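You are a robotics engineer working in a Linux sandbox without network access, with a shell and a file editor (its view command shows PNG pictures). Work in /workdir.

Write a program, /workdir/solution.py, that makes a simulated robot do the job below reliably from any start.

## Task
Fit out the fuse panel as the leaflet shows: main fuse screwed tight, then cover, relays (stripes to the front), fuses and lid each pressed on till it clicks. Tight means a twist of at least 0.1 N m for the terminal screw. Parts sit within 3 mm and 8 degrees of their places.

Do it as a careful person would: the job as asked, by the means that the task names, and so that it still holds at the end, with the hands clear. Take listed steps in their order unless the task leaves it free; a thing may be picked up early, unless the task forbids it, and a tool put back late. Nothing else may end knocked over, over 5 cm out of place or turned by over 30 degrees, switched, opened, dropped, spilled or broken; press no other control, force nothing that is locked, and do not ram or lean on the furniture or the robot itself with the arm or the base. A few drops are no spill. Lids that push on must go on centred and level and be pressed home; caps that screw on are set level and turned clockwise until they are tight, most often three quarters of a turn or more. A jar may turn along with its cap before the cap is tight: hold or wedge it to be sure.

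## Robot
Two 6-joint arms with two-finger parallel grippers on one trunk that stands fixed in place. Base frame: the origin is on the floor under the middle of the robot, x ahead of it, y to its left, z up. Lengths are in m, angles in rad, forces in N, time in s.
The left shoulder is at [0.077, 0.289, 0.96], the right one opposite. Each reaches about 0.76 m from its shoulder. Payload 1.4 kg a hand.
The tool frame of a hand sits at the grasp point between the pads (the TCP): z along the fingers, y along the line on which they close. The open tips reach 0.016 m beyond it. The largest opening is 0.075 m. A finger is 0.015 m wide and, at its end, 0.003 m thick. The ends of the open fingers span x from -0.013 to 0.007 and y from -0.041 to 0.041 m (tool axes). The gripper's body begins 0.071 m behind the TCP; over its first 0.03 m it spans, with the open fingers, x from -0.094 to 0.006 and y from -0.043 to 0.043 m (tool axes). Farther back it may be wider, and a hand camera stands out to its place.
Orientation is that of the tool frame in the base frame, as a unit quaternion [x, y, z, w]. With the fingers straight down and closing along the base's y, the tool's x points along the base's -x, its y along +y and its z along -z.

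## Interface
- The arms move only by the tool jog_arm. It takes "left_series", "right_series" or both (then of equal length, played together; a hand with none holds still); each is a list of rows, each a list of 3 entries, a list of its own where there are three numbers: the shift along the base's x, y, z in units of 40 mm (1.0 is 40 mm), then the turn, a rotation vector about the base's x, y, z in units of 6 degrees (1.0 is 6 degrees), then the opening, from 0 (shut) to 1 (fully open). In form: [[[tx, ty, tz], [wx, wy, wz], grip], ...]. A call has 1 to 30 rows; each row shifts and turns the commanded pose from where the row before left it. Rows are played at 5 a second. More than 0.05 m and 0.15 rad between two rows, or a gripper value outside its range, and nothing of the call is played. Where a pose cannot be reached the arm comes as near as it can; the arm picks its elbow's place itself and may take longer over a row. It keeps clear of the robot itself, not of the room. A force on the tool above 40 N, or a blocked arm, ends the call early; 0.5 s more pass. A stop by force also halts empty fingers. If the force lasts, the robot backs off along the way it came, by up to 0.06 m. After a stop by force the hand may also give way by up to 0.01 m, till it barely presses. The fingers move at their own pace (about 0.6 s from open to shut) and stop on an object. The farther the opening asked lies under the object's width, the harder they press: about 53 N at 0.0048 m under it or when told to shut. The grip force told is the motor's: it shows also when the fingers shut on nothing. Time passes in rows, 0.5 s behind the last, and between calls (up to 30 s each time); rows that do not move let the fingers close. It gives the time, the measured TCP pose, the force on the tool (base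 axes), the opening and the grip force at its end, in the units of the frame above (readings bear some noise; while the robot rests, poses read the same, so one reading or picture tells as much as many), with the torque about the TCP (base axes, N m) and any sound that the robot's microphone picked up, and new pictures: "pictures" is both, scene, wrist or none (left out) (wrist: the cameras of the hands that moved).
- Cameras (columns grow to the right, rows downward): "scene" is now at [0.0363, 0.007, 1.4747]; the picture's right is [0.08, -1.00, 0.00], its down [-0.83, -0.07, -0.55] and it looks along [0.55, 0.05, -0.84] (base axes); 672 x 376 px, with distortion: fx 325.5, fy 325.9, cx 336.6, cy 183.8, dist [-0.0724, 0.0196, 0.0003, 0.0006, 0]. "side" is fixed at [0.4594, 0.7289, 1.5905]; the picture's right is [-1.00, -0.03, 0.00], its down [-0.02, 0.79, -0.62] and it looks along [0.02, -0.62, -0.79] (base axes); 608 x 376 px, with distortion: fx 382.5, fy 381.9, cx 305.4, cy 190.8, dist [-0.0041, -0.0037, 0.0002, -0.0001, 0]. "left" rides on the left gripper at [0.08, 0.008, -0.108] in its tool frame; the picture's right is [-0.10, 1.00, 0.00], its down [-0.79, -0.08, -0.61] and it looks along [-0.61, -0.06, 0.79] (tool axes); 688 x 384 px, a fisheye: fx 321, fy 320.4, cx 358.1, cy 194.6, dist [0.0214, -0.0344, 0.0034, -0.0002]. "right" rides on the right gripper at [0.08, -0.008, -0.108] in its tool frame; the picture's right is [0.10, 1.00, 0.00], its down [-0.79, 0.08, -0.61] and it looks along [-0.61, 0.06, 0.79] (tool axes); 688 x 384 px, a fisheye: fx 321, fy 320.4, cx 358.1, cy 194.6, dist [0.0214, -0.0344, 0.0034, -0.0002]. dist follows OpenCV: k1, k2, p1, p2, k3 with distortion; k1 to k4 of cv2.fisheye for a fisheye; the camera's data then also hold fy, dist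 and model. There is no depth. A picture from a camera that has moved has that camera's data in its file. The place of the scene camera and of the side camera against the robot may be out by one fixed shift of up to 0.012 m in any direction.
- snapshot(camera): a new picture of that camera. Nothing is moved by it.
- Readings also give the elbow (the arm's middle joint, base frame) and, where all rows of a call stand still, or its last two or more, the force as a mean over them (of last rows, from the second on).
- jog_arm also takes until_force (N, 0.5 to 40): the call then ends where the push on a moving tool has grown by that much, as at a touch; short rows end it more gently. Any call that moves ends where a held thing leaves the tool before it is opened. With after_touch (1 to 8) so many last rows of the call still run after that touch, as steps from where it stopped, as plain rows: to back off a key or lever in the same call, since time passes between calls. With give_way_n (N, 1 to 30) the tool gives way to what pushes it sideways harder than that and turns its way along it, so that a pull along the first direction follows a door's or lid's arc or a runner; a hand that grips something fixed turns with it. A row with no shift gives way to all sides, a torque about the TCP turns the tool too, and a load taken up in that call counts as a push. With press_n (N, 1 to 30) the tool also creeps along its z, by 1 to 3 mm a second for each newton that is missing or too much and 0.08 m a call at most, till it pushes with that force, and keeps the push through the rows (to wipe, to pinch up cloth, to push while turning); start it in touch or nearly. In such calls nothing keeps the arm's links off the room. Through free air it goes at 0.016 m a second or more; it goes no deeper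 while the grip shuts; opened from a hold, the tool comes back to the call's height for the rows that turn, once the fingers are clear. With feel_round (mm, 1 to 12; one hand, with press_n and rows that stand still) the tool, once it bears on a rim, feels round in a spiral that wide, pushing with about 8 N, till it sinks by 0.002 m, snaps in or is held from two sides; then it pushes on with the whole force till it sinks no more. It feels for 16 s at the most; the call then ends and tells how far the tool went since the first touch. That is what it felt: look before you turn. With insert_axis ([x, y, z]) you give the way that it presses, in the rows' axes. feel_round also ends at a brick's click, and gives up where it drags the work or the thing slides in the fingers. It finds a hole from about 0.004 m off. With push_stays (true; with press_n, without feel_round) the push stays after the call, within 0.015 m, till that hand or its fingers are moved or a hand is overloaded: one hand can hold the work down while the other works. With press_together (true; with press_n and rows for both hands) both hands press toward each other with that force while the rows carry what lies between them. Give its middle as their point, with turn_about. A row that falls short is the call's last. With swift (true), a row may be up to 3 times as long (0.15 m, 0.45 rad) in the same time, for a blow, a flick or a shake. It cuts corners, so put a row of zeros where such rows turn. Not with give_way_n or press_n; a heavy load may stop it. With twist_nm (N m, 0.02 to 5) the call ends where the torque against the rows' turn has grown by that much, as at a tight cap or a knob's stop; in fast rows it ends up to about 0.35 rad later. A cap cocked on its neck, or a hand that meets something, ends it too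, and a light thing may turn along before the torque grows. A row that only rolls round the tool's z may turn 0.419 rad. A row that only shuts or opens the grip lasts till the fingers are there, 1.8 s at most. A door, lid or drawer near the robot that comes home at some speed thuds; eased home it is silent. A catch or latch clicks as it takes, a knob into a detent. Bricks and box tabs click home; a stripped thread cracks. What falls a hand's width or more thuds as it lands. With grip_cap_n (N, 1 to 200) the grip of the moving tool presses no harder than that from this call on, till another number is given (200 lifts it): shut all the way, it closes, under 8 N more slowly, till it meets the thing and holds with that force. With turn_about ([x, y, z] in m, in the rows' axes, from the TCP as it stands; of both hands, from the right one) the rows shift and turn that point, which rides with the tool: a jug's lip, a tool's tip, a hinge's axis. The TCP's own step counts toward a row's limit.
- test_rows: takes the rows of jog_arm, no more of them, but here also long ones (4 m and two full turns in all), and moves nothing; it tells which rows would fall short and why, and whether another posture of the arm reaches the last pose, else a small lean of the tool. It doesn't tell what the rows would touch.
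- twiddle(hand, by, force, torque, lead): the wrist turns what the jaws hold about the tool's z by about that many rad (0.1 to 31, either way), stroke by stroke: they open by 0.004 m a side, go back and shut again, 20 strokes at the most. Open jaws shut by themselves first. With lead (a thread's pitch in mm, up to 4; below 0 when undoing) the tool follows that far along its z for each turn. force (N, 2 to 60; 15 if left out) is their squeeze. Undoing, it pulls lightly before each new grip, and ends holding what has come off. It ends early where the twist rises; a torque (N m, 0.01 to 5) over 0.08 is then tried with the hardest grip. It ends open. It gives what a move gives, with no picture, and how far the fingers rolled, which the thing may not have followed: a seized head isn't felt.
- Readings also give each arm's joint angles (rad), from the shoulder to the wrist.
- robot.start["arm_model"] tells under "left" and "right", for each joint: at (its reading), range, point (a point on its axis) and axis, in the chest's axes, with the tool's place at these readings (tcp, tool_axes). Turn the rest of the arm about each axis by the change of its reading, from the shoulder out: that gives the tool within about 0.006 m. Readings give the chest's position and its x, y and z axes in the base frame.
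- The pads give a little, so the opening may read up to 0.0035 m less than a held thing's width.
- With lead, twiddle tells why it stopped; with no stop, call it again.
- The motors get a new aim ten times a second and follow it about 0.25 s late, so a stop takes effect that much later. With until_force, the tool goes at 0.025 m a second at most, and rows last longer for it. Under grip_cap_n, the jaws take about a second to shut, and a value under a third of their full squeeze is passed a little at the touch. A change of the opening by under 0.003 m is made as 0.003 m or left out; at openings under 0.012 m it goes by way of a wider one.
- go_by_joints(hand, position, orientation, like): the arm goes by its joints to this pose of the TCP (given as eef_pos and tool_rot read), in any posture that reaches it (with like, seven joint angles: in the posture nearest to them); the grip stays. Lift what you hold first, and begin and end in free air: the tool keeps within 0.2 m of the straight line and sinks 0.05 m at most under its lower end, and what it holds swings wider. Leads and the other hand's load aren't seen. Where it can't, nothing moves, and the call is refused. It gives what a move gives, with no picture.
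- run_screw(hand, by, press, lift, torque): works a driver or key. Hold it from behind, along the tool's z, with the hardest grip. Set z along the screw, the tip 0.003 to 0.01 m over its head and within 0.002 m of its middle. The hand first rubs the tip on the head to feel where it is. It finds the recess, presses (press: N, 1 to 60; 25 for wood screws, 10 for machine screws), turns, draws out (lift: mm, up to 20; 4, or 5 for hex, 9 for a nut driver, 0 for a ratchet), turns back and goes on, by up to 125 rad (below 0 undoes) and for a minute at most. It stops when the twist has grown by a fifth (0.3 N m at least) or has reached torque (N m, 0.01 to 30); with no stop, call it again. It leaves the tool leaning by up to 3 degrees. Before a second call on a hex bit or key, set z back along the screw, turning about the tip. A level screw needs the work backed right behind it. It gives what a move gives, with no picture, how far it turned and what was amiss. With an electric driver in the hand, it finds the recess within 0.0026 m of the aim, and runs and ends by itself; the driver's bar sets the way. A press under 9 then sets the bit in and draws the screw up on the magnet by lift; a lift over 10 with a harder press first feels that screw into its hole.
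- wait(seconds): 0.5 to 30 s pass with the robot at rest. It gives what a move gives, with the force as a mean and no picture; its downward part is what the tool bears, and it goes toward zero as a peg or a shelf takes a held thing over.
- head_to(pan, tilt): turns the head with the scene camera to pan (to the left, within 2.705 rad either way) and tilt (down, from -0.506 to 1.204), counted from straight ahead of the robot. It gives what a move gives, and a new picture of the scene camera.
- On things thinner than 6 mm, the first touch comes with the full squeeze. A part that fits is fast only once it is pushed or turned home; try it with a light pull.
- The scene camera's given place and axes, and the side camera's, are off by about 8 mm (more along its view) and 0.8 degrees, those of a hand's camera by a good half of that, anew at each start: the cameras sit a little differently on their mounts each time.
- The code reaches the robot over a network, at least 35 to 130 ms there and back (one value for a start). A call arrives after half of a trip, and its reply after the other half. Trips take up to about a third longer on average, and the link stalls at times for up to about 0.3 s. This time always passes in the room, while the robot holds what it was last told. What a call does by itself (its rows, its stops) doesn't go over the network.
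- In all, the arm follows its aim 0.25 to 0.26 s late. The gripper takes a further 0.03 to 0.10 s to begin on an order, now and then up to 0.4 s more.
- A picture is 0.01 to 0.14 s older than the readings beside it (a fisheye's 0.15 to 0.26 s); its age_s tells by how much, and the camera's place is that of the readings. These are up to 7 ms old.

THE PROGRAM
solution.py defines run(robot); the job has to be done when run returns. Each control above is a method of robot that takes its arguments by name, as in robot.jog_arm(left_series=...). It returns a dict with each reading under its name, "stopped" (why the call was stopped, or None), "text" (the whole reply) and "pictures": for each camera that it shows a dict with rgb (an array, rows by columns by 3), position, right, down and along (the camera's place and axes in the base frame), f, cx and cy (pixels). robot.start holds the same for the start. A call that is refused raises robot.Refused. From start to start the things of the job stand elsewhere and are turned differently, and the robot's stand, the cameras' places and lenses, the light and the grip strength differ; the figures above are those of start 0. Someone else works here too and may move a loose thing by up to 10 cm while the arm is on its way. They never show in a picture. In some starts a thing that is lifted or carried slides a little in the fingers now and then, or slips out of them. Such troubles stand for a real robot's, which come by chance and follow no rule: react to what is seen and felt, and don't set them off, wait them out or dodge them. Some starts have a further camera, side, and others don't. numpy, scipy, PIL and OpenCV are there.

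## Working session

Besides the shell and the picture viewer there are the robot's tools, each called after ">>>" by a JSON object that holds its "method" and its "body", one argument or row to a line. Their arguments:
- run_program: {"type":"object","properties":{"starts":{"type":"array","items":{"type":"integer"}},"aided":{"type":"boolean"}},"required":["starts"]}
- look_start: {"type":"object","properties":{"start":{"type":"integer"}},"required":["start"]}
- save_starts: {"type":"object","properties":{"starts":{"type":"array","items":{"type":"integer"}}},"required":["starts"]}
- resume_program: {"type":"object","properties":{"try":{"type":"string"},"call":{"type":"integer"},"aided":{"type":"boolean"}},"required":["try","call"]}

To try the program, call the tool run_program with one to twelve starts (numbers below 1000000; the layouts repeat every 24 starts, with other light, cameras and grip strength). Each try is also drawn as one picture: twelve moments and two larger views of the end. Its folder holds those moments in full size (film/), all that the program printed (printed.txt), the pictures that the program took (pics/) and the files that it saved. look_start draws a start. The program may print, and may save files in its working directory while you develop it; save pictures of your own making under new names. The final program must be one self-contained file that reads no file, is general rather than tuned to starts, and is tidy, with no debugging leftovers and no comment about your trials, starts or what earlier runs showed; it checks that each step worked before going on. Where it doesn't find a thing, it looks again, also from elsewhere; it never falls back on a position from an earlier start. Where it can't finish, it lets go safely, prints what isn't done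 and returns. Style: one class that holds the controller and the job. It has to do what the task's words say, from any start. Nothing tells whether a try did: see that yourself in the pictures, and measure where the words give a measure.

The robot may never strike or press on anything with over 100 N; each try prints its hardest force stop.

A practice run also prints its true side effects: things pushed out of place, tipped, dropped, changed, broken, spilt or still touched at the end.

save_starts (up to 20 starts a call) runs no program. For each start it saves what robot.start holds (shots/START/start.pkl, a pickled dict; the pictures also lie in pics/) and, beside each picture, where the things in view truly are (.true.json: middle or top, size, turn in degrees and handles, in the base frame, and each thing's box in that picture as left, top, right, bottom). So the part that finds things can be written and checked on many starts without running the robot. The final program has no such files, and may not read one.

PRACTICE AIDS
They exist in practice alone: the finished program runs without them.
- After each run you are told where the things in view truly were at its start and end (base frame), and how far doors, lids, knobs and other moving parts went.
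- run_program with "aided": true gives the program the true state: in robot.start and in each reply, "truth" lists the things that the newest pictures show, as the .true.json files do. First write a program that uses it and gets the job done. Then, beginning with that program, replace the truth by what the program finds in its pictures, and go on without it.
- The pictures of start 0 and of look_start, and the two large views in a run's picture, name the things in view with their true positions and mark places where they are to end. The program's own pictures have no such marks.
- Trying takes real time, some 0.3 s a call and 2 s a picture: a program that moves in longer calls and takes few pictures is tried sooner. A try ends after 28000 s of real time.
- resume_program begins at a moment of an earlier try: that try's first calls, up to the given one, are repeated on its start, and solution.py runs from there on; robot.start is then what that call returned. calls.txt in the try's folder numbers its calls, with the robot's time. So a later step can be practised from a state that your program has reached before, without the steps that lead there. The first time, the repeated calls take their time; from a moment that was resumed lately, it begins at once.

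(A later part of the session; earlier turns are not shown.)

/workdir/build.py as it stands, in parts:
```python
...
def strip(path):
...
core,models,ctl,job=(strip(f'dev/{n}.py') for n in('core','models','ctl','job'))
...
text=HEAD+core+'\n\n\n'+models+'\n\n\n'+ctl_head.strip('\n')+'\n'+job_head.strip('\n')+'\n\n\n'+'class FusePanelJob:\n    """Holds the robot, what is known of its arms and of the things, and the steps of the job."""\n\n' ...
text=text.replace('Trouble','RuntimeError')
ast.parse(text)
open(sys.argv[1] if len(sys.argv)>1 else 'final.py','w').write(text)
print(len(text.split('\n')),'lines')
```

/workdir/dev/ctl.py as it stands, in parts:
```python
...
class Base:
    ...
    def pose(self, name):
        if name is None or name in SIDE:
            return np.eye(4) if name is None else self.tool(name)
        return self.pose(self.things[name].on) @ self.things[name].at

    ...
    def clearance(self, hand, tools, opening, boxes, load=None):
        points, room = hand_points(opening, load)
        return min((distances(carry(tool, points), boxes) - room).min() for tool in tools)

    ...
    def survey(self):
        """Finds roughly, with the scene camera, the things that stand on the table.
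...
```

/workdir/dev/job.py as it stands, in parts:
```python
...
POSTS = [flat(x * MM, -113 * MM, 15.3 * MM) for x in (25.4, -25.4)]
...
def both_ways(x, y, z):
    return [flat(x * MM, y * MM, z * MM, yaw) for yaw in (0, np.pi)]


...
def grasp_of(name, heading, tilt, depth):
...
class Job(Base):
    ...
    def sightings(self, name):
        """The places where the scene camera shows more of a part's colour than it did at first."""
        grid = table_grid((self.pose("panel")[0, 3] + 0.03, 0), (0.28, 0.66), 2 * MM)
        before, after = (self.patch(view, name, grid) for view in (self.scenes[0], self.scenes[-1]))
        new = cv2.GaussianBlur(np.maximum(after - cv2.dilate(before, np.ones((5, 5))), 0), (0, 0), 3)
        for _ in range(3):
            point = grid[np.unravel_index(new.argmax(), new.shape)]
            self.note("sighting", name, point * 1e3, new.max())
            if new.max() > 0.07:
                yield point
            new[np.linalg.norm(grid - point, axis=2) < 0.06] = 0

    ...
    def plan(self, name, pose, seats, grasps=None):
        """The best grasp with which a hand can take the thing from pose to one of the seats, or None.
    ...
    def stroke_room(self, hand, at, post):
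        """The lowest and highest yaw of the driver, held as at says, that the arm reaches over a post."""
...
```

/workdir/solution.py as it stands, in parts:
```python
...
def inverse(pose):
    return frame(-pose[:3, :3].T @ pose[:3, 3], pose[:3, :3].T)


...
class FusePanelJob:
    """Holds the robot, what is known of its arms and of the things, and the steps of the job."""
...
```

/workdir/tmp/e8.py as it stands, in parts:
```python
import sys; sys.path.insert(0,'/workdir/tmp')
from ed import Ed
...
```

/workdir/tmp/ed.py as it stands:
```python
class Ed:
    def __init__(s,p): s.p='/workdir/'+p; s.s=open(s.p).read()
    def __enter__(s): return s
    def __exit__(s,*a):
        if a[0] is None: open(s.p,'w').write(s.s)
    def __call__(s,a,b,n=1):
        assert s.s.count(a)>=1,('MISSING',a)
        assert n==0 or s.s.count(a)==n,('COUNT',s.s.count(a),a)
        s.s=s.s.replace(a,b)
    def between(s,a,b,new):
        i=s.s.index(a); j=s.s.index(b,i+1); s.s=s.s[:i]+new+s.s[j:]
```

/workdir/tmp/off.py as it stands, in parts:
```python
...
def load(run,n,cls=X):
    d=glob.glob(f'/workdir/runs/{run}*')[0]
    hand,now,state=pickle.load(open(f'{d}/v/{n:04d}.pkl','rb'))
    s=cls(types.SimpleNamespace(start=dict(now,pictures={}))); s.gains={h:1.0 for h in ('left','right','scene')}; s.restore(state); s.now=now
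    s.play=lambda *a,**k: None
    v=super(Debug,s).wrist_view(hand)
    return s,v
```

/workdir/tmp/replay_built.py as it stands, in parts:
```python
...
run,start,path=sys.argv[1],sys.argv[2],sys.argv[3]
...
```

```bash
cd /workdir && sed -n 1420,1780p solution.py
```

```text
                if self.find_upright(view, name) if name == "lid" else (thing.on or not shape) and self.find_at_home(view, name):
                    thing.lost = False
                    return
                views.append(view)
            if shape and views and (self.find_fallen(views, name, point) or self.find_at_home(views[-1], name)):
                thing.lost = False
                return
        thing.lost = True
        raise RuntimeError(f"the {name} is lost")

    def sight_fallen(self, view, name):
        thing = self.things[name]
        if len(visible_marks(view, thing.model, thing.at, self.blockers([name]))) > 40:
            fit = self.fit_lying(view, name, [thing.at], np.array([3, 1]))
            if fit.match < 0.4 or fit.count < 15:
                raise RuntimeError(f"the {name} does not lie where it was seen")
            thing.at = self.settled(view, name, fit.pose)

    def sight(self, hand, name, learn=True, span=0.02):
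        """Makes sure of where a thing is, from close by. A picture that surprises is taken again: the arm may have shaken."""
        if self.things[name].fallen:
            return self.sight_fallen(self.wrist_view(hand), name)
        root = self.root(name)
        loose = self.loose_on(root)
        for within in (4.5 * MM, np.inf, np.inf):
            if within > 1:
                self.play(hand, [], 2, look=True)
            view = self.wrist_view(hand)
            if len(visible_marks(view, self.assembly(root, loose), self.pose(root), self.blockers([root]))) < 55:
                return view
            if self.locate(view, root, loose, span, learn, within):
                if name in loose and name != "driver":
                    self.fit_loose(view, name)
                return view
        self.things[root].found = False
        raise RuntimeError(f"the {root} does not show where it should")

    def check_grip(self, hand):
        thing = self.held(hand)
        if thing and self.opening(hand) < kind(thing.name).width - 5 * MM:
            self.attach(thing.name, None)
            thing.lost = True
            self.set_opening(hand, min(kind(thing.name).width + 7 * MM, FULL_OPENING))
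            raise RuntimeError(f"the {thing.name} has left the fingers")

    def check_hold(self, hand):
        """Finds from the hand's picture how the held thing now sits in the fingers."""
        self.check_grip(hand)
        thing, tool = self.held(hand), self.tool(hand)
        if not len(thing.model.marks):
            return
        view, pose, axes = self.wrist_view(hand), self.pose(thing.name), turn((0, 0, heading_of(tool)))
        pads = frame(carry(tool, (0, 0, 0.008)), axes)
        over = lever(pads[:3, 3], pose[:3, 3])

        def fit_within(shift, angle, reaches, ahead=0, up=0, pivot=0):
            start = pads @ frame((ahead * MM, 0, up * MM), turn((0, pivot * DEG, 0))) @ inverse(pads) @ pose
            return self.fit_part(view, thing.name, over @ spread(np.array(shift), np.array(angle), axes) @ over.T, reaches, start)

        def fit_freely(shift, angle, enough, starts):
            fits = [fit_within(shift, angle, WIDE + (2, 2))]
            if fits[0].match < enough:
                fits += [fit_within(shift, angle, WIDE + (2, 2), *start) for start in starts]
            return max(fits, key=lambda fit: merit(fit) * (1.1 if fit is fits[0] else 1))

        if thing.name == "driver":
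            fit = fit_freely((8, 1, 8), (1, 10, 1), 0.7, SLIDES + [(ahead, up, 0) for ahead in (-4, 4) for up in (12, -12, -19, -26)])
        else:
            # The camera looks along the pads: of a small thing it can tell only how far up or down it has slid.
            large = thing.name == "lid"
            fit = fit_within((0.3, 0.4, 0.8), (1.5, 2.5, 1.5) if large else (0.2, 0.2, 0.2), NARROW)
            slid = (fit_freely((2.5, 0.8, 3), (3, 6, 3), 0.55 * (fit.match < 0.55), SLIDES) if large else
                    fit_freely((0.4, 0.5, 3), (0.2, 0.2, 0.2), 0.55 * (fit.match < 0.55), SLIDES[:2]))
            if merit(slid) > 1.55 * merit(fit) and np.linalg.norm(gap(fit.pose, slid.pose)[:3]) > 1.5 * MM:
                fit, thing.slid = slid, True
        if fit.match > (0.5 if thing.name == "driver" else 0.4):
            self.attach(thing.name, hand, fit.pose)

    # ------------------------------------------------------------ choosing a grasp
    def grasps(self, name, pose, tilts=TILTS, skews=(0,), backs=(0,)):
        """The grasps of a thing at pose that an arm can reach, the best first. Taken askew, the main fuse is held
        from corner to corner, while the cover turns as the fingers shut. A grasp may also lie nearer to the thing's end."""
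        size, options = kind(name), []
        for hand, side, tilt, skew, back in itertools.product(SIDE, range(size.sides), np.array(tilts) * DEG, np.array(skews) * DEG, backs):
            spot = flat(yaw=side * 2 * np.pi / size.sides) @ flat(-back)
            depth = 9 * MM if skew else size.depth
            grasp, hold = (spot @ grasp_of(name, share * skew, tilt, depth) for share in (1, 0.25))
            across = (size.width + (depth * np.tan(tilt) + 12 * MM * np.cos(tilt)) * abs(np.sin(skew))) / np.cos(skew)
            least = size.width
            if skew and name == "main fuse":
                grasp = hold = spot @ pinch(size.top - depth, MM, skew, tilt)
                across = least = size.width * np.cos(skew) + 27.8 * MM * abs(np.sin(skew))
            if joint_margin(hand, pose @ grasp) > -0.3 and across < 70 * MM:
                margin = min(self.reachable(hand, raised(pose @ grasp, lift)) for lift in (0, 0.04))
                if margin > 0.04:
                    options.append(SimpleNamespace(
                        hand=hand, grasp=grasp, hold=hold, tilt=tilt, skew=skew, margin=margin, widths=(least - 5 * MM, across + 2.5 * MM),
                        opening=min(across + 11 * MM, FULL_OPENING), cost=cramp(margin) + abs(tilt - 15 * DEG) + 2.5 * abs(skew) + 10 * back))
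        return sorted(options, key=lambda option: option.cost)

    def usable(self, name, pose, choices):
        """Of choices (grasp, tilt, least and most width, cost) to take a fallen part, those that an arm reaches and has room for."""
        boxes, options = self.obstacles([name]), []
        for hand, (grasp, tilt, least, most, cost) in itertools.product(SIDE, choices):
            if most < 64 * MM and joint_margin(hand, pose @ grasp) > -0.3:
                margin = min(self.reachable(hand, backed(pose @ grasp, lift)) for lift in (0, 0.05))
                option = SimpleNamespace(hand=hand, grasp=grasp, hold=grasp, tilt=tilt, skew=most > least, margin=margin,
                                         widths=(least - 5 * MM, most + 3.5 * MM), opening=most + 11 * MM,
                                         cost=1 + cost + cramp(margin) + abs(tilt - 15 * DEG) / 2)
                if margin > 0.04 and self.roomy(option, pose @ grasp, boxes):
                    options.append(option)
        return sorted(options, key=lambda option: option.cost)

    def square_grasps(self, name, pose, seat):
        """The grasps from all round, by its faces, with which an arm can take a fallen part at pose and tip it as it is at seat."""
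        grasps, widths, pasts = fallen_kind(name).grasps
        (tilts, slopes), (tipped, askew) = (tilts_in(grasps, end[2, :3]) for end in (pose, seat))
        fit = (np.abs(np.array([tilts, tipped]) - 11 * DEG).max(0) < 52 * DEG) & (slopes < 30 * DEG) & (askew < 4 * DEG)
        return self.usable(name, pose, zip(*(column[fit] for column in (grasps, tilts, widths, widths, slopes - 60 * pasts))))

    def rough_grasps(self, name, pose):
        """The grasps from above, from whatever side, that will do to lay a fallen part down elsewhere."""
        middle, choices = carry(pose, fallen_kind(name).middle), []
        points = carry(pose, box_points(self.things[name].model)) - middle
        depth = min(np.ptp(points[:, 2]) - 1.5 * MM, 18 * MM)
        for heading, tilt in itertools.product(np.arange(0, 360, 15) * DEG, np.array([0, 15, 30, 45]) * DEG):
            tool = frame(middle) @ pinch(points[:, 2].max() - depth, depth / 2 * np.tan(tilt) - 6 * MM / np.cos(tilt), heading, tilt)
            across = 2 * np.abs(points @ tool[:3, 1]).max()
            choices.append((inverse(pose) @ tool, tilt, kind(name).width, across, 20 * across))
        return self.usable(name, pose, choices)

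    def roomy(self, option, tool, boxes):
        return self.clearance(option.hand, [tool], option.opening, boxes) > 0.3 * MM

    def plan(self, name, pose, seats, grasps=None):
        """The best grasp with which a hand can take the thing from pose to one of the seats, or None.
        Grasps with which the camera sees little, and those like one that has gone amiss, count as worse."""
        best, boxes, size = None, self.obstacles([name]), kind(name)
        for option in self.grasps(name, pose) if grasps is None else grasps:
            if best and option.cost > best.cost:
                break
            if self.roomy(option, pose @ option.grasp, boxes):
                eye = carry(option.grasp, CAMERA_MOUNT[option.hand][:3, 3])
                blind = distances(carry(raised(pose, 0.02), np.linspace(eye, (0, 0, size.top), 16)[:12]), boxes).min() < 8 * MM
                amiss = sum(old.hand == option.hand and np.linalg.norm(gap(old.grasp, option.grasp)[3:]) < 9 * DEG for old in self.things[name].amiss)
                for seat in seats:
                    if joint_margin(option.hand, seat @ option.hold) > -0.3:
                        margin = min(self.reachable(option.hand, raised(seat @ option.hold, lift)) for lift in (0, 0.04))
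                        cost = option.cost + cramp(margin) + 0.6 * blind + 0.4 * amiss
                        if margin > 0.04 and (best is None or cost < best.cost) and self.roomy(option, seat @ option.hold, boxes):
                            cost += 0.8 * (distances(carry(raised(seat, 0.02), np.outer((0.9, 0.8, 0.7), eye)), boxes).min() < 8 * MM)
                            if best is None or cost < best.cost:
                                best = SimpleNamespace(**{**vars(option), "cost": cost}, seat=seat)
        return best

    def stopovers(self, name):
        """On what the thing could be set down to be taken anew, and a list of poses for each place there."""
        holder = self.things[name].origin[0]
        if name == "main fuse":
            return "panel", [[self.pose("panel") @ flat(0, y * MM, -kind(name).foot, yaw * DEG) for yaw in range(0, 360, 15)]
                             for y in (-47, 0, 35)]
        if holder in (None, "relay rack"):
            return None, self.free_spots(name)
        holes = [thing.origin[1] for thing in self.things.values() if kind_word(thing.name) == kind_word(name) and thing.origin[0] == holder]
        taken = [thing.at[:3, 3] for thing in self.things.values() if thing.on == holder]
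        return holder, [[self.pose(holder) @ hole @ flat(yaw=yaw * DEG) for yaw in range(0, 360, 180 if holder == "fuse rack" else 15)]
                        for hole in holes if all(np.linalg.norm(hole[:3, 3] - point) > 0.01 for point in taken)]

    def free_spots(self, name, rest=np.eye(4)):
        """Places on the table, the handiest first, where a thing could lie as rest turns it: a list of poses for each."""
        panel, points = self.pose("panel"), carry(rest, box_points(self.things[name].model))
        rest = frame(-np.r_[(points.min(0) + points.max(0))[:2] / 2, points[:, 2].min()]) @ rest
        spots = table_grid(panel[:3, 3], (0.16, 0.5), 0.02).reshape(-1, 3)
        columns = [(pose, corners + [[0, 0, -1], [0, 0, 1]]) for pose, corners in self.obstacles([name, "leaflet"])]
        room = distances(spots + (0, 0, 0.2), columns) - np.hypot(*np.ptp(points, axis=0)[:2]) / 2
        base = min((arm_base(hand) for hand in SIDE), key=lambda base: np.linalg.norm(base - self.pose(name)[:3, 3]))
        away = (spots - base)[:, :2]
        cost = np.linalg.norm(spots - self.pose(name)[:3, 3], axis=1) + 2 * np.abs(np.hypot(*away.T) - 0.5) - 3 * np.minimum(room, 0.04)
        return [[flat(*spots[k], np.arctan2(*away[k, ::-1]) + yaw * DEG) @ rest for yaw in range(0, 360, 30)]
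                for k in np.argsort(cost) if room[k] > 0.012][:60:3]

    def plan_via(self, name, grasps, holder, places, onward):
        """A plan that sets the thing down at one of the places, such that onward finds a plan from there; or None."""
        plans = []
        for poses in places if grasps else ():
            for stopover in poses:
                first = self.plan(name, self.pose(name), [stopover], grasps)
                second = first and onward(stopover)
                if second:
                    plans.append((first.cost + second.cost, first))
            if len(plans) > 8:
                break
        return bound_for(holder, min(plans, key=lambda plan: plan[0])[1]) if plans else None

    def plan_stopover(self, name, seats):
        """A plan that sets the thing down, nearer or turned, so that it can go on from there to a seat."""
        pose, boxes = self.pose(name), self.obstacles([name])
        rough = {"cover": (range(-50, 51, 10), (0, 11 * MM, 22 * MM)), "main fuse": ((0, 45, -45, 56, -56, 67, -67), (0,))}
        grasps = self.grasps(name, pose, TILTS[4:], *rough[name]) if name in rough else self.grasps(name, pose)
        grasps = list(itertools.islice((option for option in grasps if self.roomy(option, pose @ option.grasp, boxes)), 8))
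        return self.plan_via(name, grasps, *self.stopovers(name), lambda stopover: self.plan(name, stopover, seats))

    def plan_righting(self, name, seats):
        """The next move toward standing a fallen part up: to a place where it stands, or else onto its side, or else to a handier place."""
        (holder, uprights), here = self.stopovers(name), self.pose(name)
        sides = [self.free_spots(name, rest)[:10] for rest in fallen_kind(name).sides]

        def toward(places, pose):
            return places and self.plan(name, pose, sum(places, []), self.square_grasps(name, pose, places[0][0]))

        def upright(pose):
            return bound_for(holder, toward(uprights, pose)) or seats and bound_for("panel", toward([seats], pose), final=True)

        def onward(pose):
            return upright(pose) or bound_for(None, next(filter(None, (toward(places, pose) for places in sides)), None))

        tippings = (self.plan_via(name, self.square_grasps(name, here, places[0][0])[:24], None, places, upright) for places in sides if places)
        return (upright(here) or next(filter(None, tippings), None)
                or self.plan_via(name, self.rough_grasps(name, here)[:12], None, self.free_spots(name, rest_for(here[2, :3]))[:10], onward))

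    # ------------------------------------------------------------ taking, setting down and pressing
    def pick(self, name, plan):
        hand, size, thing = plan.hand, kind(name), self.things[name]
        depth = 0.03 if thing.fallen else size.depth
        self.use(hand)
        self.grip[hand] = plan.opening / FULL_OPENING
        expected = self.pose(name)
        tool = expected @ plan.grasp
        self.travel(hand, tool @ flat(z=-0.075) if thing.on == "stand" else backed(tool, depth + 0.022), look=True)
        self.sight(hand, name, span=0.02 if self.root(name) == "panel" else 0.11)
        change = gap(expected, self.pose(name))
        if np.linalg.norm(change[:3]) > 0.012 or abs(change[5]) > 8 * DEG or self.reachable(hand, self.pose(name) @ plan.grasp) < 0.02:
            return
        self.move(hand, backed(self.pose(name) @ plan.grasp, min(depth + 3 * MM, 0.018)), look=True)
        self.sight(hand, name)
        self.trim(hand, 0.6)
        self.play(hand, [self.as_read(hand, backed(self.pose(name) @ plan.grasp, height))
                         for height in np.linspace(min(depth, 0.015), -0.5 * MM, 4)], look=size is KINDS["screw"])
        if size is KINDS["screw"]:
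            self.centre_on(hand, name, plan.grasp)
        if np.linalg.norm(gap(self.pose(name) @ plan.grasp, self.tool(hand))[:3]) > 4 * MM:
            raise RuntimeError(f"the fingers did not get round the {name}")
        self.grip[hand] = 0.0
        if plan.skew:
            self.play(hand, [], 6, grip_cap_n=5)
        self.play(hand, [], 1, grip_cap_n=FIRMLY)
        if not plan.widths[0] < self.opening(hand) < plan.widths[1]:
            self.set_opening(hand, plan.opening)
            thing.lost, thing.home = bool(fallen_kind(name)), (thing.on, thing.at)
            raise RuntimeError(f"the fingers did not shut on the {name}")
        # The pads centre and square the thing; along them it stays as it was met.
        off = gap(np.eye(4), inverse(self.pose(name) @ plan.grasp) @ self.tool(hand))
        at = inverse(plan.hold @ nudged(np.eye(4), off * (1, 0, 1, 0, 1, 0)))
        # The driver's handle is a little oblong: the opening tells which way round it is held.
        spin = flat(yaw=np.pi / 2 * (name == "driver" and not thing.fallen and (self.opening(hand) > 32 * MM) != (abs(at[1, 0]) > 0.7)))
        thing.home, thing.on, thing.at = (thing.on, thing.at @ spin), hand, at @ spin
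        thing.tilt, thing.slid = plan.tilt, thing.fallen
        self.move(hand, raised(self.tool(hand), size.entry + 6 * MM), 8 * MM, trim=1, grip_cap_n=size.squeeze)
        self.check_grip(hand)

    def take(self, name, plan):
        thing = self.things[name]
        thing.plan, thing.goal = plan, SimpleNamespace(final=plan.final, on=plan.holder, at=inverse(self.pose(plan.holder)) @ plan.seat)
        self.pick(name, plan)

    def centre_on(self, hand, name, grasp):
        """Brings the open fingers, as the camera shows them, evenly round a thing that one of them alone would tip.
        Each correction comes down from above: so the joints' friction always acts alike, and the tips drag nothing."""
        for count in range(4):
            self.locate(self.wrist_view(hand), self.root(name), self.loose_on(self.root(name)), learn=False, within=4 * MM)
            off = gap(self.tool(hand), self.pose(name) @ grasp)[:3]
            if count == 3 or (np.abs(off @ turn((0, 0, heading_of(self.tool(hand))))) < np.array([1.3, 0.8, 1.0]) * MM).all():
                return
            aim = frame(0.85 * off) @ self.aim[hand]
            self.play(hand, [raised(aim, height * MM) for height in (9, 9, 6, 3, 0)], look=True)

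    def holding(self, hand, pose, force=0.0):
        """The aim that puts the held thing at pose and pushes it down with force."""
        at = self.held(hand).at
        return pushing(hand, self.as_read(hand, pose @ inverse(at)), at[:3, 3], (0, 0, -force))

    def height(self, hand, seat):
        """How far the held thing is over its seat."""
        off = gap(np.eye(4), inverse(seat) @ self.pose(self.held(hand).name))
        return off[2]

    def line_up(self, hand, root, seat, heights):
        """Brings the held thing over a seat on root, nearer and nearer, looking at both each time."""
        name = self.held(hand).name
        for k, height in enumerate(heights):
            goal = raised(self.pose(root) @ seat, height) @ inverse(self.things[name].at)
            if k == 0 and np.linalg.norm(gap(self.tool(hand), goal)[:2]) > 0.01:
                self.travel(hand, goal, look=True)
            else:
                self.move(hand, goal, 0.01, look=True, grip_cap_n=FIRMLY)
            self.sight(hand, root)
            self.check_hold(hand)
        return self.pose(root) @ seat

    def seen_off(self, hand, root, place):
        """The held thing's shift from place as the camera shows it: under load the readings are no guide."""
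        local = self.local[hand]
        self.sight(hand, root, learn=False)
        off, self.local[hand] = (inverse(self.pose(root) @ place) @ self.pose(self.held(hand).name))[:3, 3], local
        return off

    def enter(self, hand, root, seat):
        """Lowers the held thing into its seat on root. Where it meets the rim, it is lifted and tried at the next likely spot."""
        name = self.held(hand).name
        size = kind(name)
        spots = np.mgrid[-6:6.1:0.25, -6:6.1:0.25].reshape(2, -1).T * MM
        axes = turn((0, 0, heading_of(inverse(self.things[name].at))))[:2, :2]
        left = np.ones(len(spots))
        for attempt in range(3 if size is KINDS["screw"] else 2):
            place = self.line_up(hand, root, seat, (size.hover, size.entry + 3.5 * MM)[attempt > 0:])
            odds = (1 + ((spots @ axes / (size.stray + 2 * MM * self.things[name].slid, 0.9 * MM)) ** 2).sum(1)) ** -2
            self.trim(hand, 0.6)
            lead = np.zeros(2)
            for peck in range(6):
                spot = spots[(odds * left).argmax()]
                rim = raised(place @ flat(*(spot + lead)), size.entry)
                rows = [(6, 0), (6, 0), (3.5, 0)] * (peck > 0) + [(1.5, 0), (-0.5, 0), (-2.5, 0), (-2.5, 3), (-2.5, 6)]
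                self.play(hand, [self.holding(hand, raised(rim, height * MM), force) for height, force in rows], look=True)
                off = self.seen_off(hand, root, seat)
                if off[2] < size.entry - (2.4 if self.things[name].fallen else 1.4) * MM:
                    return self.pose(root) @ seat
                for tried, weight in ((off[:2], 0.92), (spot, 0.45)):
                    left *= 1 - weight * np.exp(-(np.linalg.norm(spots - tried, axis=1) / size.play) ** 4)
                lead += np.clip(0.7 * (spot - off[:2]), -MM, MM)
            self.play(hand, [self.holding(hand, raised(rim, 8 * MM))])
        raise RuntimeError(f"the {name} does not go into its place")

    def release(self, hand, on, pose, look=False):
        thing = self.held(hand)
        size, rise = kind(thing.name), 0.05 if thing.fallen else kind(thing.name).depth + 8 * MM
        self.attach(thing.name, on, pose)
        thing.fallen, thing.plan = thing.fallen and on is None, None
        # Round a screw the fingers can wedge between the post's rim and the main fuse: they open little, and swing back if stuck.
        self.set_opening(hand, min(self.opening(hand) + (4.3 if size is KINDS["screw"] else 10) * MM, FULL_OPENING))
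        clear = raised(self.tool(hand), rise)
        for trim, swing in ((1, 0), (0, 20), (1, 20)):
            self.move(hand, pose @ flat(yaw=swing * DEG * (size is KINDS["screw"])) @ inverse(pose) @ clear, 0.01, trim=trim, look=look)
            if self.miss(hand, clear)[2] < 8 * MM:
                break

    def set_down(self, hand, on, at):
        """Puts the held thing on the table, or into a holder."""
        thing = self.held(hand)
        if on in (None, "panel"):
            self.travel(hand, raised(self.pose(on) @ at, 0.02) @ inverse(thing.at), look=True)
            if on:
                self.sight(hand, on)
            self.check_hold(hand)
            self.move(hand, raised(self.pose(on) @ at, -5 * MM) @ inverse(thing.at), 4 * MM, until_force=7)
            self.trim(hand, 1)
            thing.found = thing.askew = False
        else:
            if thing.name == "driver":
                forward = at @ flat(yaw=heading_of(inverse(thing.at)))
                self.line_up(hand, on, forward @ flat(-0.05) @ inverse(forward) @ at, (0.048,))
            place = self.enter(hand, on, at)
```

```bash
cd /workdir && sed -n 1780,2143p solution.py
```

```text
            place = self.enter(hand, on, at)
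            heights = np.linspace(kind(thing.name).entry - 5 * MM, -MM, 5)
            self.play(hand, [self.holding(hand, raised(place, height)) for height in heights], until_force=12)
            entry = kind(thing.name).entry
            if self.height(hand, place) > (entry / 2 if thing.name == "driver" or thing.fallen else max(entry / 2, entry - 3 * MM)):
                raise RuntimeError(f"the {thing.name} sticks in the {on}")
            thing.found = thing.name[-1].isdigit()
        self.release(hand, on, self.pose(on) @ at)

    def stand_up(self, name, seats=()):
        """Finds a part that has left the fingers and sets it upright, or else takes it so that it can go on one of the seats."""
        thing = self.things[name]
        for _ in range(9):
            if thing.on in SIDE and not thing.goal.final:
                self.set_down(thing.on, thing.goal.on, thing.goal.at)
            if thing.lost or thing.fallen and thing.on is None and not thing.found:
                self.find_again(name)
            if not thing.fallen or thing.on in SIDE:
                return
            if thing.found:
                plan = self.plan_righting(name, list(seats))
                thing.found = False
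                if not plan:
                    break
                self.take(name, plan)
        raise RuntimeError(f"no grasp stands the {name} up")

    def fetch(self, name, seats):
        """Takes the thing so that it can go on one of the panel's seats, and tells with which hand and on which."""
        thing, places = self.things[name], [self.pose("panel") @ seat for seat in seats]
        for _ in range(8):
            if thing.lost or thing.fallen:
                self.stand_up(name, places if kind_word(name) == "fuse" else ())
            if thing.on in SIDE and thing.goal.final:
                seat = thing.goal.at
                if kind_word(name) != "screw":
                    # Should the rest go amiss, the next attempt puts the part back and takes it anew.
                    thing.goal = SimpleNamespace(final=False, on=thing.home[0], at=thing.home[1])
                return thing.on, seat
            if thing.on in SIDE:
                self.set_down(thing.on, thing.goal.on, thing.goal.at)
            if not self.things[self.root(name)].found:
                self.overlook(self.root(name))
            # A thing that lies askew is first set down where it comes to rest level.
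            plan = (thing.askew and self.plan_stopover(name, places) or bound_for("panel", self.plan(name, self.pose(name), places), final=True)
                    or self.plan_stopover(name, places))
            if not plan:
                break
            self.take(name, plan)
        raise RuntimeError(f"no grasp takes the {name} to its place")

    def press(self, hand, aim, point, limit):
        """Pushes down with a point of the tool, harder and harder, until a click is heard or the force is at its limit."""
        for force in (14, 21, *range(28, 65, 4)):
            stopped = self.clicked or self.play(hand, [pushing(hand, aim, point, (0, 0, -f)) for f in (force - 4, force)], 1)
            if stopped or self.clicked or self.now[f"{hand}_contact_force"][2] > limit:
                break
        self.play(hand, [aim])

    def press_with_tips(self, hand, name):
        """Presses on the top of a thing with shut fingers until it clicks."""
        tool, top = self.tool(hand), self.pose(name) @ flat(z=kind(name).top)
        top = flat(*top[:3, 3]) @ pinch(0, 0, heading_of(tool), tilt_of(tool))
        self.grip[hand] = 0.0
        self.move(hand, raised(top, 0.014), trim=1, still=3, look=True)
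        self.locate(self.wrist_view(hand), "panel", [name])
        self.move(hand, raised(top, 2 * MM), 4 * MM)
        self.press(hand, self.as_read(hand, top), CORNER, 33)
        self.move(hand, raised(top, 0.025), 0.01, trim=0)

    def click_in(self, name, seats):
        hand, seat = self.fetch(name, seats)
        size, self.clicked = kind(name), False
        place = self.enter(hand, "panel", seat)
        for limit in (31, 34):
            self.play(hand, [self.holding(hand, raised(place, height), 4) for height in np.linspace(size.entry - 5 * MM, 0, 4)])
            self.press(hand, self.holding(hand, place), self.things[name].at[:3, 3], limit)
            if self.clicked:
                break
            if self.seen_off(hand, "panel", seat)[2] > size.entry - 1.4 * MM:
                raise RuntimeError(f"the {name} is not in its place")
        self.release(hand, "panel", place)
        self.things[name].found = True
        if not self.clicked:
            self.press_with_tips(hand, name)
        if not self.clicked:
            raise RuntimeError(f"the {name} did not click")
        self.things[name].fast = True

    # ------------------------------------------------------------ the main fuse and its screws
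    def lay_main_fuse(self):
        hand, seat = self.fetch("main fuse", both_ways(0, -113, 14.3))
        place = self.enter(hand, "panel", seat)
        self.play(hand, [self.holding(hand, raised(place, -0.5 * MM), force) for force in (3, 0)])
        self.release(hand, "panel", place, look=True)
        fit = self.fit_part(self.sight(hand, "panel"), "main fuse", spread(np.array([2, 2, 1.5]), np.array([3, 3, 3])))
        off = gap(self.pose("main fuse"), fit.pose)
        self.things["main fuse"].found = fit.match < 0.55 or (np.abs(off[:3]).max() < 3 * MM and np.abs(off[3:]).max() < 8 * DEG)
        if not self.things["main fuse"].found:
            raise RuntimeError("the main fuse does not lie on its posts")

    def first_turn(self, hand, seats):
        """Of seats that lie all round, clockwise, the few in a row through which the hand can best turn the held screw."""
        boxes, body, ease = self.obstacles(), self.bulk("main fuse")[:1], []
        for seat in seats:
            tool = self.pose("panel") @ seat @ inverse(self.held(hand).at)
            margin = min(self.reachable(hand, raised(tool, lift)) for lift in (0, 0.03))
            ease.append(min(2.5 * margin - 0.1, 1 + margin / 20, self.clearance(hand, [tool], 0.013, body) / (5 * MM),
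                            0.6 + self.clearance(hand, [tool], 0.013, boxes) / (2.5 * MM)))
        runs = [np.minimum.accumulate(np.roll(ease, -k)[:5]) for k in range(len(seats))]
        first = np.argmax([2 * run[0] + run.clip(0, 0.3).sum() + 0.2 * (run > 0).sum() for run in runs])
        return (2 * seats)[first:first + max((runs[first] > 0).sum(), 2)]

    def start_screw(self, name, post):
        """Puts a screw into its post and gives it a first turn by hand. Let go any higher than the thread, it would topple."""
        seats = [raised(post, THREAD) @ flat(yaw=-yaw * DEG) for yaw in range(0, 360, 10)]
        hand, _ = self.fetch(name, seats)
        seats = self.first_turn(hand, seats)
        place = self.enter(hand, "panel", seats[0])
        for count in range(3):
            turns = seats[::-1] + seats if count else seats[:1] + seats
            rows = [(turns[0], 2)] + [(seat, 5 + 2 * count) for seat in turns] + [(seats[-1], 1)]
            self.play(hand, [self.holding(hand, raised(self.pose("panel") @ seat, -MM), force) for seat, force in rows], look=True)
            if self.seen_off(hand, "panel", seats[-1])[2] < 1.7 * MM:
                break
        self.release(hand, "panel", place, look=True)
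        self.sight(hand, "panel")
        rise = self.seen_rise(hand, post)
        if rise is not None and rise < 2 * MM:
            raise RuntimeError(f"the {name} does not stand in its post")

    def stroke_room(self, hand, at, post):
        """The lowest and highest yaw of the driver, held as at says, that the arm reaches over a post."""
        axis, boxes = self.pose("panel") @ raised(post, HEAD), self.obstacles(["driver"])
        away = axis[:3, 3] - arm_base(hand)
        middle = np.arctan2(away[1], away[0]) - heading_of(axis @ inverse(at))

        def free(yaw):
            tool = axis @ flat(yaw=yaw) @ inverse(at)
            return self.reachable(hand, raised(tool, 0.005)) > 0.07 and self.clearance(hand, [tool], 0.034, boxes) > 0

        return [middle + sign * 4 * DEG * len(list(itertools.takewhile(free, middle + sign * np.arange(4, 65, 4) * DEG))) for sign in (-1, 1)]

    def driver_well_held(self):
        """Whether enough of the handle's thick part lies between the pads, at about the angle at which it was taken."""
        driver = self.things["driver"]
        x, _, z = carry(driver.at, np.outer(np.arange(63, 90), (0, 0, MM))).T / MM
        return ((x < 6) & (z < 16) & (x > z - 22)).sum() > 12 and abs(tilt_of(driver.at) - driver.tilt) < 15 * DEG

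    def fetch_driver(self):
        driver = self.things["driver"]
        for _ in range(5):
            if driver.lost or driver.fallen:
                self.stand_up("driver")
            if driver.on in SIDE:
                self.check_hold(driver.on)
                if self.driver_well_held():
                    return driver.on
                self.put_driver_back()
            if not self.things["stand"].found:
                self.overlook("stand")
            pose, options = self.pose("driver"), []
            for option in self.grasps("driver", pose, range(30, 71, 5)):
                if self.clearance(option.hand, [pose @ option.grasp], option.opening, self.obstacles(["driver"])) > 0:
                    sweep = min(np.ptp(self.stroke_room(option.hand, inverse(option.grasp), post)) for post in POSTS)
                    options.append((4 * min(sweep, 104 * DEG) + min(sweep, 120 * DEG) / 2 + min(option.margin, 0.4) / 2 - option.tilt, option))
            if options:
                self.pick("driver", max(options, key=lambda option: option[0])[1])
        raise RuntimeError("no grasp takes the screwdriver")

    def twist(self, hand):
        """The torque with which the screw resists the driver."""
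        force = self.now.get(f"{hand}_mean force", self.now[f"{hand}_contact_force"])
        return self.now[f"{hand}_ft_torque"][2] + np.cross(self.tool(hand)[:3, 3] - self.pose("driver")[:3, 3], force)[2]

    def seen_rise(self, hand, post):
        """How far a screw stands up from the copper tab on its post, by how much of the tab it hides; None if none shows."""
        view, tab = self.wrist_view(hand), self.pose("panel") @ post
        spots = np.mgrid[-7:7.1:0.5, -7.5:7.6:0.5, :1].reshape(3, -1).T * MM
        pixels = project(view, carry(tab, spots))
        solids = solids_of(self.assembly("panel", ["screw 0", "screw 1"]), self.pose("panel"), 0.1 * MM)
        shown = in_picture(view, pixels) & ~hidden(view.pose[:3, 3], carry(tab, spots), solids)
        if shown.sum() < 300:
            return None
        red, _, blue = ((sample(view.rgb, pixels[None, shown])[0] + 4) / table_colour(view)).T
        copper = np.clip((red - blue) / (red + blue), -0.1, 0.25)
        slope = carry(inverse(tab), view.pose[:3, 3]) - spots[shown]
        slope, spots = slope[:, :2] / slope[:, 2:], spots[shown, :2] / MM

        def covers(low, high, radius):
            height = np.clip(-(spots * slope).sum(1) / (slope ** 2).sum(1), low, high)
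            return np.clip(radius - np.linalg.norm(spots + height[:, None] * slope, axis=1) + 0.5, 0, 1)

        # Blur and shade make the screw look somewhat taller and its travel shorter than they are.
        rises = np.arange(-1, 10, 0.2)
        fits = [np.corrcoef(-copper, np.max([covers(rise + 2, rise + 4, 5.2), covers(rise, rise + 2, 4), covers(0, rise, 2.7)], 0))[0, 1]
                for rise in rises]
        return (rises[np.argmax(fits)] - 1.1) / 0.78 * MM if max(fits) > 0.75 else None

    def stray(self, hand):
        """By how much the held thing truly lies off the place where the hand's aim should have put it."""
        thing = self.held(hand)
        self.sight(hand, "panel", learn=False)
        self.check_hold(hand)
        return gap(true_tool(hand, self.aim[hand], self.errors[hand]) @ thing.at, self.pose(thing.name))

    def tighten(self, name, post):
        """Runs a screw down in quarter turns: the leaning hand swings round it, lifts the tip and swings back."""
        hand, driver = self.fetch_driver(), self.things["driver"]
        low, high = self.stroke_room(hand, driver.at, post)
        last, middle, first = yaws = (low + high) / 2 + np.array([-0.5, 0, 0.5]) * STROKE
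        rise = (inverse(post) @ self.things[name].at)[2, 3]

        def tip(yaw, height, force=0.0):
            """Under load the hand also draws back or pushes on, to undo what the driver has pivoted in the fingers."""
            stray = np.array([np.interp(yaw, yaws, column) for column in strays.T])
            draw = np.clip(0.7 * (tilt_of(driver.at) - driver.tilt) / DEG, -3, 3) * min((first - yaw) / (30 * DEG), 1) * (force > 5) * MM
            ahead = turn((0, 0, heading_of(inverse(driver.at))))[:, 0]
            spot = self.pose("panel") @ raised(post, rise + HEAD + height * MM) @ flat(yaw=yaw) @ frame(-draw * ahead)
            return self.holding(hand, self.local[hand] @ nudged(spot, -stray), force)

        def back(yaw, height=4.5):
            return [tip(y, height) for y in (yaw, *eased(yaw, first, 7))] + [tip(first, 3), tip(first, 1.5)]

        self.line_up(hand, "panel", raised(post, rise + HEAD) @ flat(yaw=first), (0.035, 0.011))
        self.trim(hand, 0.5)
        strays = np.tile(self.stray(hand), (3, 1))
        rises, weight = [], self.now[f"{hand}_contact_force"][2]
        for k in (1, 0):
            self.play(hand, [tip(yaw, 10) for yaw in eased(yaws[k + 1], yaws[k], 6)], look=True)
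            with contextlib.suppress(RuntimeError):
                strays[:k + 1] = self.stray(hand)
        idle = [self.twist(hand)]
        self.play(hand, back(last, 8), look=True, swift=True)
        while len(rises) < 16 or rises[-16] - rise > 0.8 * MM:
            rises.append(rise)
            for attempt in range(3):
                error = self.stray(hand) - strays[2]
                if self.now[f"{hand}_contact_force"][2] > weight + 4.5:
                    error[2] = min(error[2], 0)
                strays[2] += 0.6 * error
                if np.linalg.norm(error[:2]) < 2 * MM and abs(error[2]) < 2.5 * MM:
                    break
                self.play(hand, back(first - 15 * DEG)[::3], look=True, swift=True)
            if not self.driver_well_held():
                self.play(hand, [tip(first, height) for height in (6, 12, 18, 24)])
                raise RuntimeError("the screwdriver has slid in the fingers")
            seen = self.seen_rise(hand, post)
            rise = rise if seen is None else np.clip(0.7 * rise + 0.3 * seen, 0, THREAD + MM)
            path = np.linspace(first - 2 * DEG, last, 17)[1:] if rise < 1.1 * MM else eased(first - 2 * DEG, last, 9)
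            turning = [tip(first - 1 * DEG, -1), tip(first - 2 * DEG, -2.5, 3)] + [tip(yaw, -2.5, 7.5) for yaw in path]
            stopped = self.play(hand, turning, swift=True, twist_nm=0.15)
            self.check_grip(hand)
            yaw = middle + wrap(yaw_of(inverse(self.pose("panel")) @ self.pose("driver")) - middle) if stopped else last
            height = self.height(hand, self.pose("panel") @ raised(post, HEAD + rise))
            if height < -8 * MM and seen is None:
                self.play(hand, [tip(yaw, height) for height in (0, 6, 12, 18)])
                raise RuntimeError(f"the screwdriver does not meet the {name}")
            for nudge in range(14 if stopped else 0):
                twist = self.twist(hand) - np.median(idle)
                if twist >= TIGHT or yaw < last - 4 * DEG or (nudge > 3 and twist < 0.08):
                    break
                yaw -= 2.5 * DEG
                self.play(hand, [tip(yaw, -2.5, 8)], 2)
            twist, rise = self.twist(hand) - np.median(idle), max(rise - 0.23 * MM * (height < 0), 0)
            idle.append(self.twist(hand))
            yaw += (2.5 + 4 * max(twist, 0)) * DEG
            if twist >= TIGHT and rise < 1.5 * MM:
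                self.play(hand, [tip(yaw, height) for height in (-2.5, -2.5, 1, 6, 12, 18)])
                self.things[name].at = post
                return
            self.things[name].at = raised(post, rise)
            self.play(hand, [tip(yaw, -1)] * (2 if twist > 0.1 else 0) + back(yaw), look=True, swift=True)
        raise RuntimeError(f"the {name} does not get tight")

    # ------------------------------------------------------------ the job
    def get_ready(self):
        self.survey()
        for hand in SIDE:
            self.find_mount(hand)

    def put_driver_back(self):
        driver = self.things["driver"]
        if driver.lost or driver.fallen:
            self.stand_up("driver")
        if driver.on in SIDE:
            self.set_down(driver.on, "stand", flat(0, 0, 6 * MM, yaw_of(driver.home[1])))

    def next_of(self, word, colour):
        parts = [thing for name, thing in self.things.items()
                 if name.startswith(word + " ") and name[-1].isdigit() and colour_of(thing.model) == colour and not thing.fast]
        return min(parts, key=lambda thing: thing.on == word + " rack").name

    def click_next(self, word, colour, seats):
        self.click_in(self.next_of(word, colour), seats)

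    def steps(self):
        yield "finding the parts", self.get_ready
        yield "laying the main fuse", self.lay_main_fuse
        for k in (0, 1):
            yield f"starting screw {k}", partial(self.start_screw, f"screw {k}", POSTS[k])
        for k in (0, 1):
            yield f"tightening screw {k}", partial(self.tighten, f"screw {k}", POSTS[k])
        yield "putting the screwdriver back", self.put_driver_back
        yield "the cover", partial(self.click_in, "cover", both_ways(0, -113, 0))
        for colour, x, y in RELAY_PLACES:
            yield f"a {colour} relay", partial(self.click_next, "relay", colour, both_ways(x, y, 0)[:1])
        for colour, x, y in FUSE_PLACES:
            yield f"a {colour} fuse", partial(self.click_next, "fuse", colour, both_ways(x, y, 0))
        yield "the lid", partial(self.click_in, "lid", both_ways(0, 0, -8.4))

    def recover(self, afresh):
        """Lifts the hands into free air and looks the table over again. Afresh, a held thing is put back first."""
        for thing in self.things.values():
            thing.amiss, thing.plan = thing.amiss + [thing.plan] * bool(thing.plan), None
        for hand in SIDE:
            tool, thing = self.tool(hand), self.held(hand)
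            if tool[2, 3] < TABLE + 0.12:
                self.move(hand, raised(tool, 0.035), 8 * MM, trim=1)
            if thing:
                self.check_grip(hand)
                if afresh or thing.home[0] and not self.things[thing.home[0]].found:
                    self.survey()
                if afresh:
                    self.set_down(hand, *thing.home)
        if not any(map(self.held, SIDE)):
            self.survey()

    def attempt(self, label, step):
        for count in range(7):
            try:
                if count:
                    self.recover(count % 3 == 2)
                step()
                return True
            except Exception as trouble:
                print(f"{label}: {trouble}")
        return False

    def let_go(self, hand):
        """Puts what the hand holds back where it came from, or else on a free spot of the table."""
        thing = self.held(hand)
        spots = (pose for poses in self.free_spots(thing.name) for pose in poses if self.reachable(hand, pose @ inverse(thing.at)) > 0.05)
        for place in [thing.home] + [(None, pose) for pose in itertools.islice(spots, 2)]:
                if self.held(hand):
                    self.move(hand, raised(self.tool(hand), 0.03), 8 * MM, trim=1)
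                    self.set_down(hand, *place)

    def run(self):
        steps = list(self.steps())
        while steps and self.attempt(*steps[0]):
            del steps[0]
        for hand in filter(self.held, SIDE):
            self.let_go(hand)
        for hand in SIDE:
                self.park(hand)
        print("Not done: " + ", ".join(label for label, _ in steps) if steps else "The fuse panel is fitted out.")


def run(robot):
    FusePanelJob(robot).run()
```

```bash
cd /workdir && python - <<'E'
import sys
sys.path.insert(0,'/workdir/tmp')
from ed import Ed
with Ed('build.py') as e:
    e("text=text.replace('Trouble','RuntimeError')\n","text=text.replace('Trouble','RuntimeError')\ntext=re.sub(r'        fit = (.*)\\n        return fit\\n',r'        return \\1\\n',text)\ntext=re.sub(r'        off = (.*)\\n        return off\\[2\\]\\n',r'        return \\1[2]\\n',text)\n")
E
python build.py solution.py && grep -n "return fit_edges\|return gap(np.eye" solution.py
python - <<'E'
import ast, builtins, symtable, re
src=open('/workdir/solution.py').read()
top=symtable.symtable(src,'s','exec')
names={s.get_name() for s in top.get_symbols() if s.is_assigned() or s.is_imported() or s.is_namespace()}|set(dir(builtins))
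def walk(t):
    for s in t.get_symbols():
        if s.is_global() and s.is_referenced() and s.get_name() not in names: print('undefined',t.get_name(),s.get_name())
    for c in t.get_children(): walk(c)
walk(top)
tree=ast.parse(src)
cls=[n for n in tree.body if isinstance(n,ast.ClassDef)][0]
meth={n.name for n in cls.body if isinstance(n,ast.FunctionDef)}
attrs={n.attr for n in ast.walk(cls) if isinstance(n,ast.Attribute) and isinstance(n.value,ast.Name) and n.value.id=='self' and isinstance(n.ctx,ast.Store)}
used={n.attr for n in ast.walk(cls) if isinstance(n,ast.Attribute) and isinstance(n.value,ast.Name) and n.value.id=='self' and isinstance(n.ctx,ast.Load)}
print('missing',used-meth-attrs,'unused',(meth|attrs)-used)
for n in tree.body:
    ns=[n.name] if isinstance(n,ast.FunctionDef) else [t.id for t in ast.walk(n) if isinstance(t,ast.Name) and isinstance(t.ctx,ast.Store)] if isinstance(n,ast.Assign) else []
    for x in ns:
        if len(re.findall(r'\b'+x+r'\b',src))<2: print('unused top',x)
# locals assigned, never read
for f in ast.walk(tree):
    if isinstance(f,ast.FunctionDef):
        st={n.id for n in ast.walk(f) if isinstance(n,ast.Name) and isinstance(n.ctx,ast.Store)}|{a.arg for a in f.args.args}
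        ld={n.id for n in ast.walk(f) if isinstance(n,ast.Name) and isinstance(n.ctx,ast.Load)}
        if st-ld-{'_','self'}: print('unused local',f.name,st-ld-{'_','self'})
E
timeout 60 python tmp/replay_built.py 071_start80 80 solution.py 2>&1 | tail -8
```

```text
2141 lines
1195:        return fit_edges(view, self.things[name].model, prior, doubt, blockers, start, reaches)
1702:        return gap(np.eye(4), inverse(seat) @ self.pose(self.held(hand).name))[2]
missing set() unused {'__init__', 'run'}
unused local clearance {'hand'}
unused local tighten {'attempt'}
Traceback (most recent call last):
  File "/workdir/tmp/replay_built.py", line 39, in <module>
    r=Robot()
  File "/workdir/tmp/replay_built.py", line 19, in __init__
    def __init__(s): s.start=pickle.load(open(f'/workdir/shots/{start}/start.pkl','rb')); s.i=0; s.worst=0
                                         ~~~~^^^^^^^^^^^^^^^^^^^^^^^^^^^^^^^^^^^^^^^^^^
FileNotFoundError: [Errno 2] No such file or directory: '/workdir/shots/80/start.pkl'
```

```bash
cd /workdir && python - <<'E'
import sys,re
sys.path.insert(0,'/workdir/tmp')
for p in ('dev/ctl.py','dev/job.py'):
    s=open(p).read()
    print(p,[l.strip() for l in s.split('\n') if 'clearance(' in l or 'for attempt in range(3):' in l])
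E
ls shots; sed -n 1,30p tmp/off.py
```

```text
dev/ctl.py ['def clearance(self, hand, tools, opening, boxes, load=None):', 'room = self.clearance(hand, tools, max(self.opening(hand), self.grip[hand] * FULL_OPENING), boxes, self.held(hand))']
dev/job.py ['return self.clearance(option.hand, [tool], option.opening, boxes) > 0.3 * MM', 'ease.append(min(2.5 * margin - 0.1, 1 + margin / 20, self.clearance(hand, [tool], 0.013, body) / (5 * MM),', '0.6 + self.clearance(hand, [tool], 0.013, boxes) / (2.5 * MM)))', 'return self.reachable(hand, raised(tool, 0.005)) > 0.07 and self.clearance(hand, [tool], 0.034, boxes) > 0', 'if self.clearance(option.hand, [pose @ option.grasp], option.opening, self.obstacles(["driver"])) > 0:', 'for attempt in range(3):']
0
1
10
11
12
13
14
15
16
17
18
19
2
20
21
22
23
3
4
5
6
7
73
8
9
import sys,glob; sys.path.insert(0,'/workdir/dev')
from job import *
from hook import *
import types
class X(Debug,Job):
    def note(s,*w):
        if s.verbose: print(*[fmt(x) for x in w])
    def shown(s,*a,**k): pass
def load(run,n,cls=X):
    d=glob.glob(f'/workdir/runs/{run}*')[0]
    hand,now,state=pickle.load(open(f'{d}/v/{n:04d}.pkl','rb'))
    s=cls(types.SimpleNamespace(start=dict(now,pictures={}))); s.gains={h:1.0 for h in ('left','right','scene')}; s.restore(state); s.now=now
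    s.play=lambda *a,**k: None
    v=super(Debug,s).wrist_view(hand)
    return s,v
```

```bash
cd /workdir && python - <<'E'
import sys,re
for p in ('dev/ctl.py','dev/job.py'):
    s=open(p).read()
    s=s.replace('def clearance(self, hand, tools','def clearance(self, tools').replace('self.clearance(hand, ','self.clearance(').replace('self.clearance(option.hand, ','self.clearance(').replace('            for attempt in range(3):\n','            for _ in range(3):\n')
    open(p,'w').write(s)
E
grep -n "clearance(" dev/*.py; grep -n "attempt" dev/job.py; python build.py solution.py && cat > tmp/smoke.py <<'E'
"""Runs the built file's first step on saved start pictures with a stub robot, to catch plain errors."""
import sys,pickle,importlib.util,numpy as np,traceback
spec=importlib.util.spec_from_file_location('built',sys.argv[1]); B=importlib.util.module_from_spec(spec); spec.loader.exec_module(B)
st=pickle.load(open('/workdir/shots/5/start.pkl','rb'))
class R:
    start=st
    def jog_arm(s,**k): return dict(st,stopped=None,text='')
    def head_to(s,**k): return dict(st,stopped=None,text='')
j=B.FusePanelJob(R()); print(j.gains)
j.survey(); print({n:t.at[:2,3].round(3).tolist() for n,t in j.things.items() if t.on is None})
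print(j.plan('main fuse',j.pose('main fuse'),[j.pose('panel')@s for s in B.both_ways(0,-113,14.3)]) is not None)
print(j.stroke_room('right',B.inverse(B.grasp_of('driver',0,0.8,0)),B.POSTS[0]))
E
python tmp/smoke.py solution.py
```

```text
dev/ctl.py:143:    def clearance(self, tools, opening, boxes, load=None):
dev/ctl.py:178:            room = self.clearance(tools, max(self.opening(hand), self.grip[hand] * FULL_OPENING), boxes, self.held(hand))
dev/job.py:496:        return self.clearance([tool], option.opening, boxes) > 0.3 * MM
dev/job.py:845:            ease.append(min(2.5 * margin - 0.1, 1 + margin / 20, self.clearance([tool], 0.013, body) / (5 * MM),
dev/job.py:846:                            0.6 + self.clearance([tool], 0.013, boxes) / (2.5 * MM)))
dev/job.py:878:            return self.reachable(hand, raised(tool, 0.005)) > 0.07 and self.clearance([tool], 0.034, boxes) > 0
dev/job.py:902:                if self.clearance([pose @ option.grasp], option.opening, self.obstacles(["driver"])) > 0:
687:        for attempt in range(3 if size is KINDS["screw"] else 2):
688:            place = self.line_up(hand, root, seat, (size.hover, size.entry + 3.5 * MM)[attempt > 0:])
772:                    # Should the rest go amiss, the next attempt puts the part back and takes it anew.
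1073:    def attempt(self, label, step):
1097:        while steps and self.attempt(*steps[0]):
2141 lines
{'scene': array([1.00839208, 0.98280488, 1.00941463]), 'right': array([1.00375196, 0.98590468, 1.0100929 ]), 'left': array([0.99439472, 0.98560613, 1.02046784]), 'side': array([0.97153354, 0.98652269, 1.04510701])}
{'panel': [0.565, -0.045], 'fuse rack': [0.49, 0.255], 'relay rack': [0.475, -0.3], 'tray': [0.628, -0.243], 'cover': [0.796, -0.39], 'lid': [0.265, 0.039], 'stand': [0.658, -0.348], 'leaflet': [0.787, -0.198]}
True
[np.float64(-0.8554228770089838), np.float64(1.378598565543758)]
```

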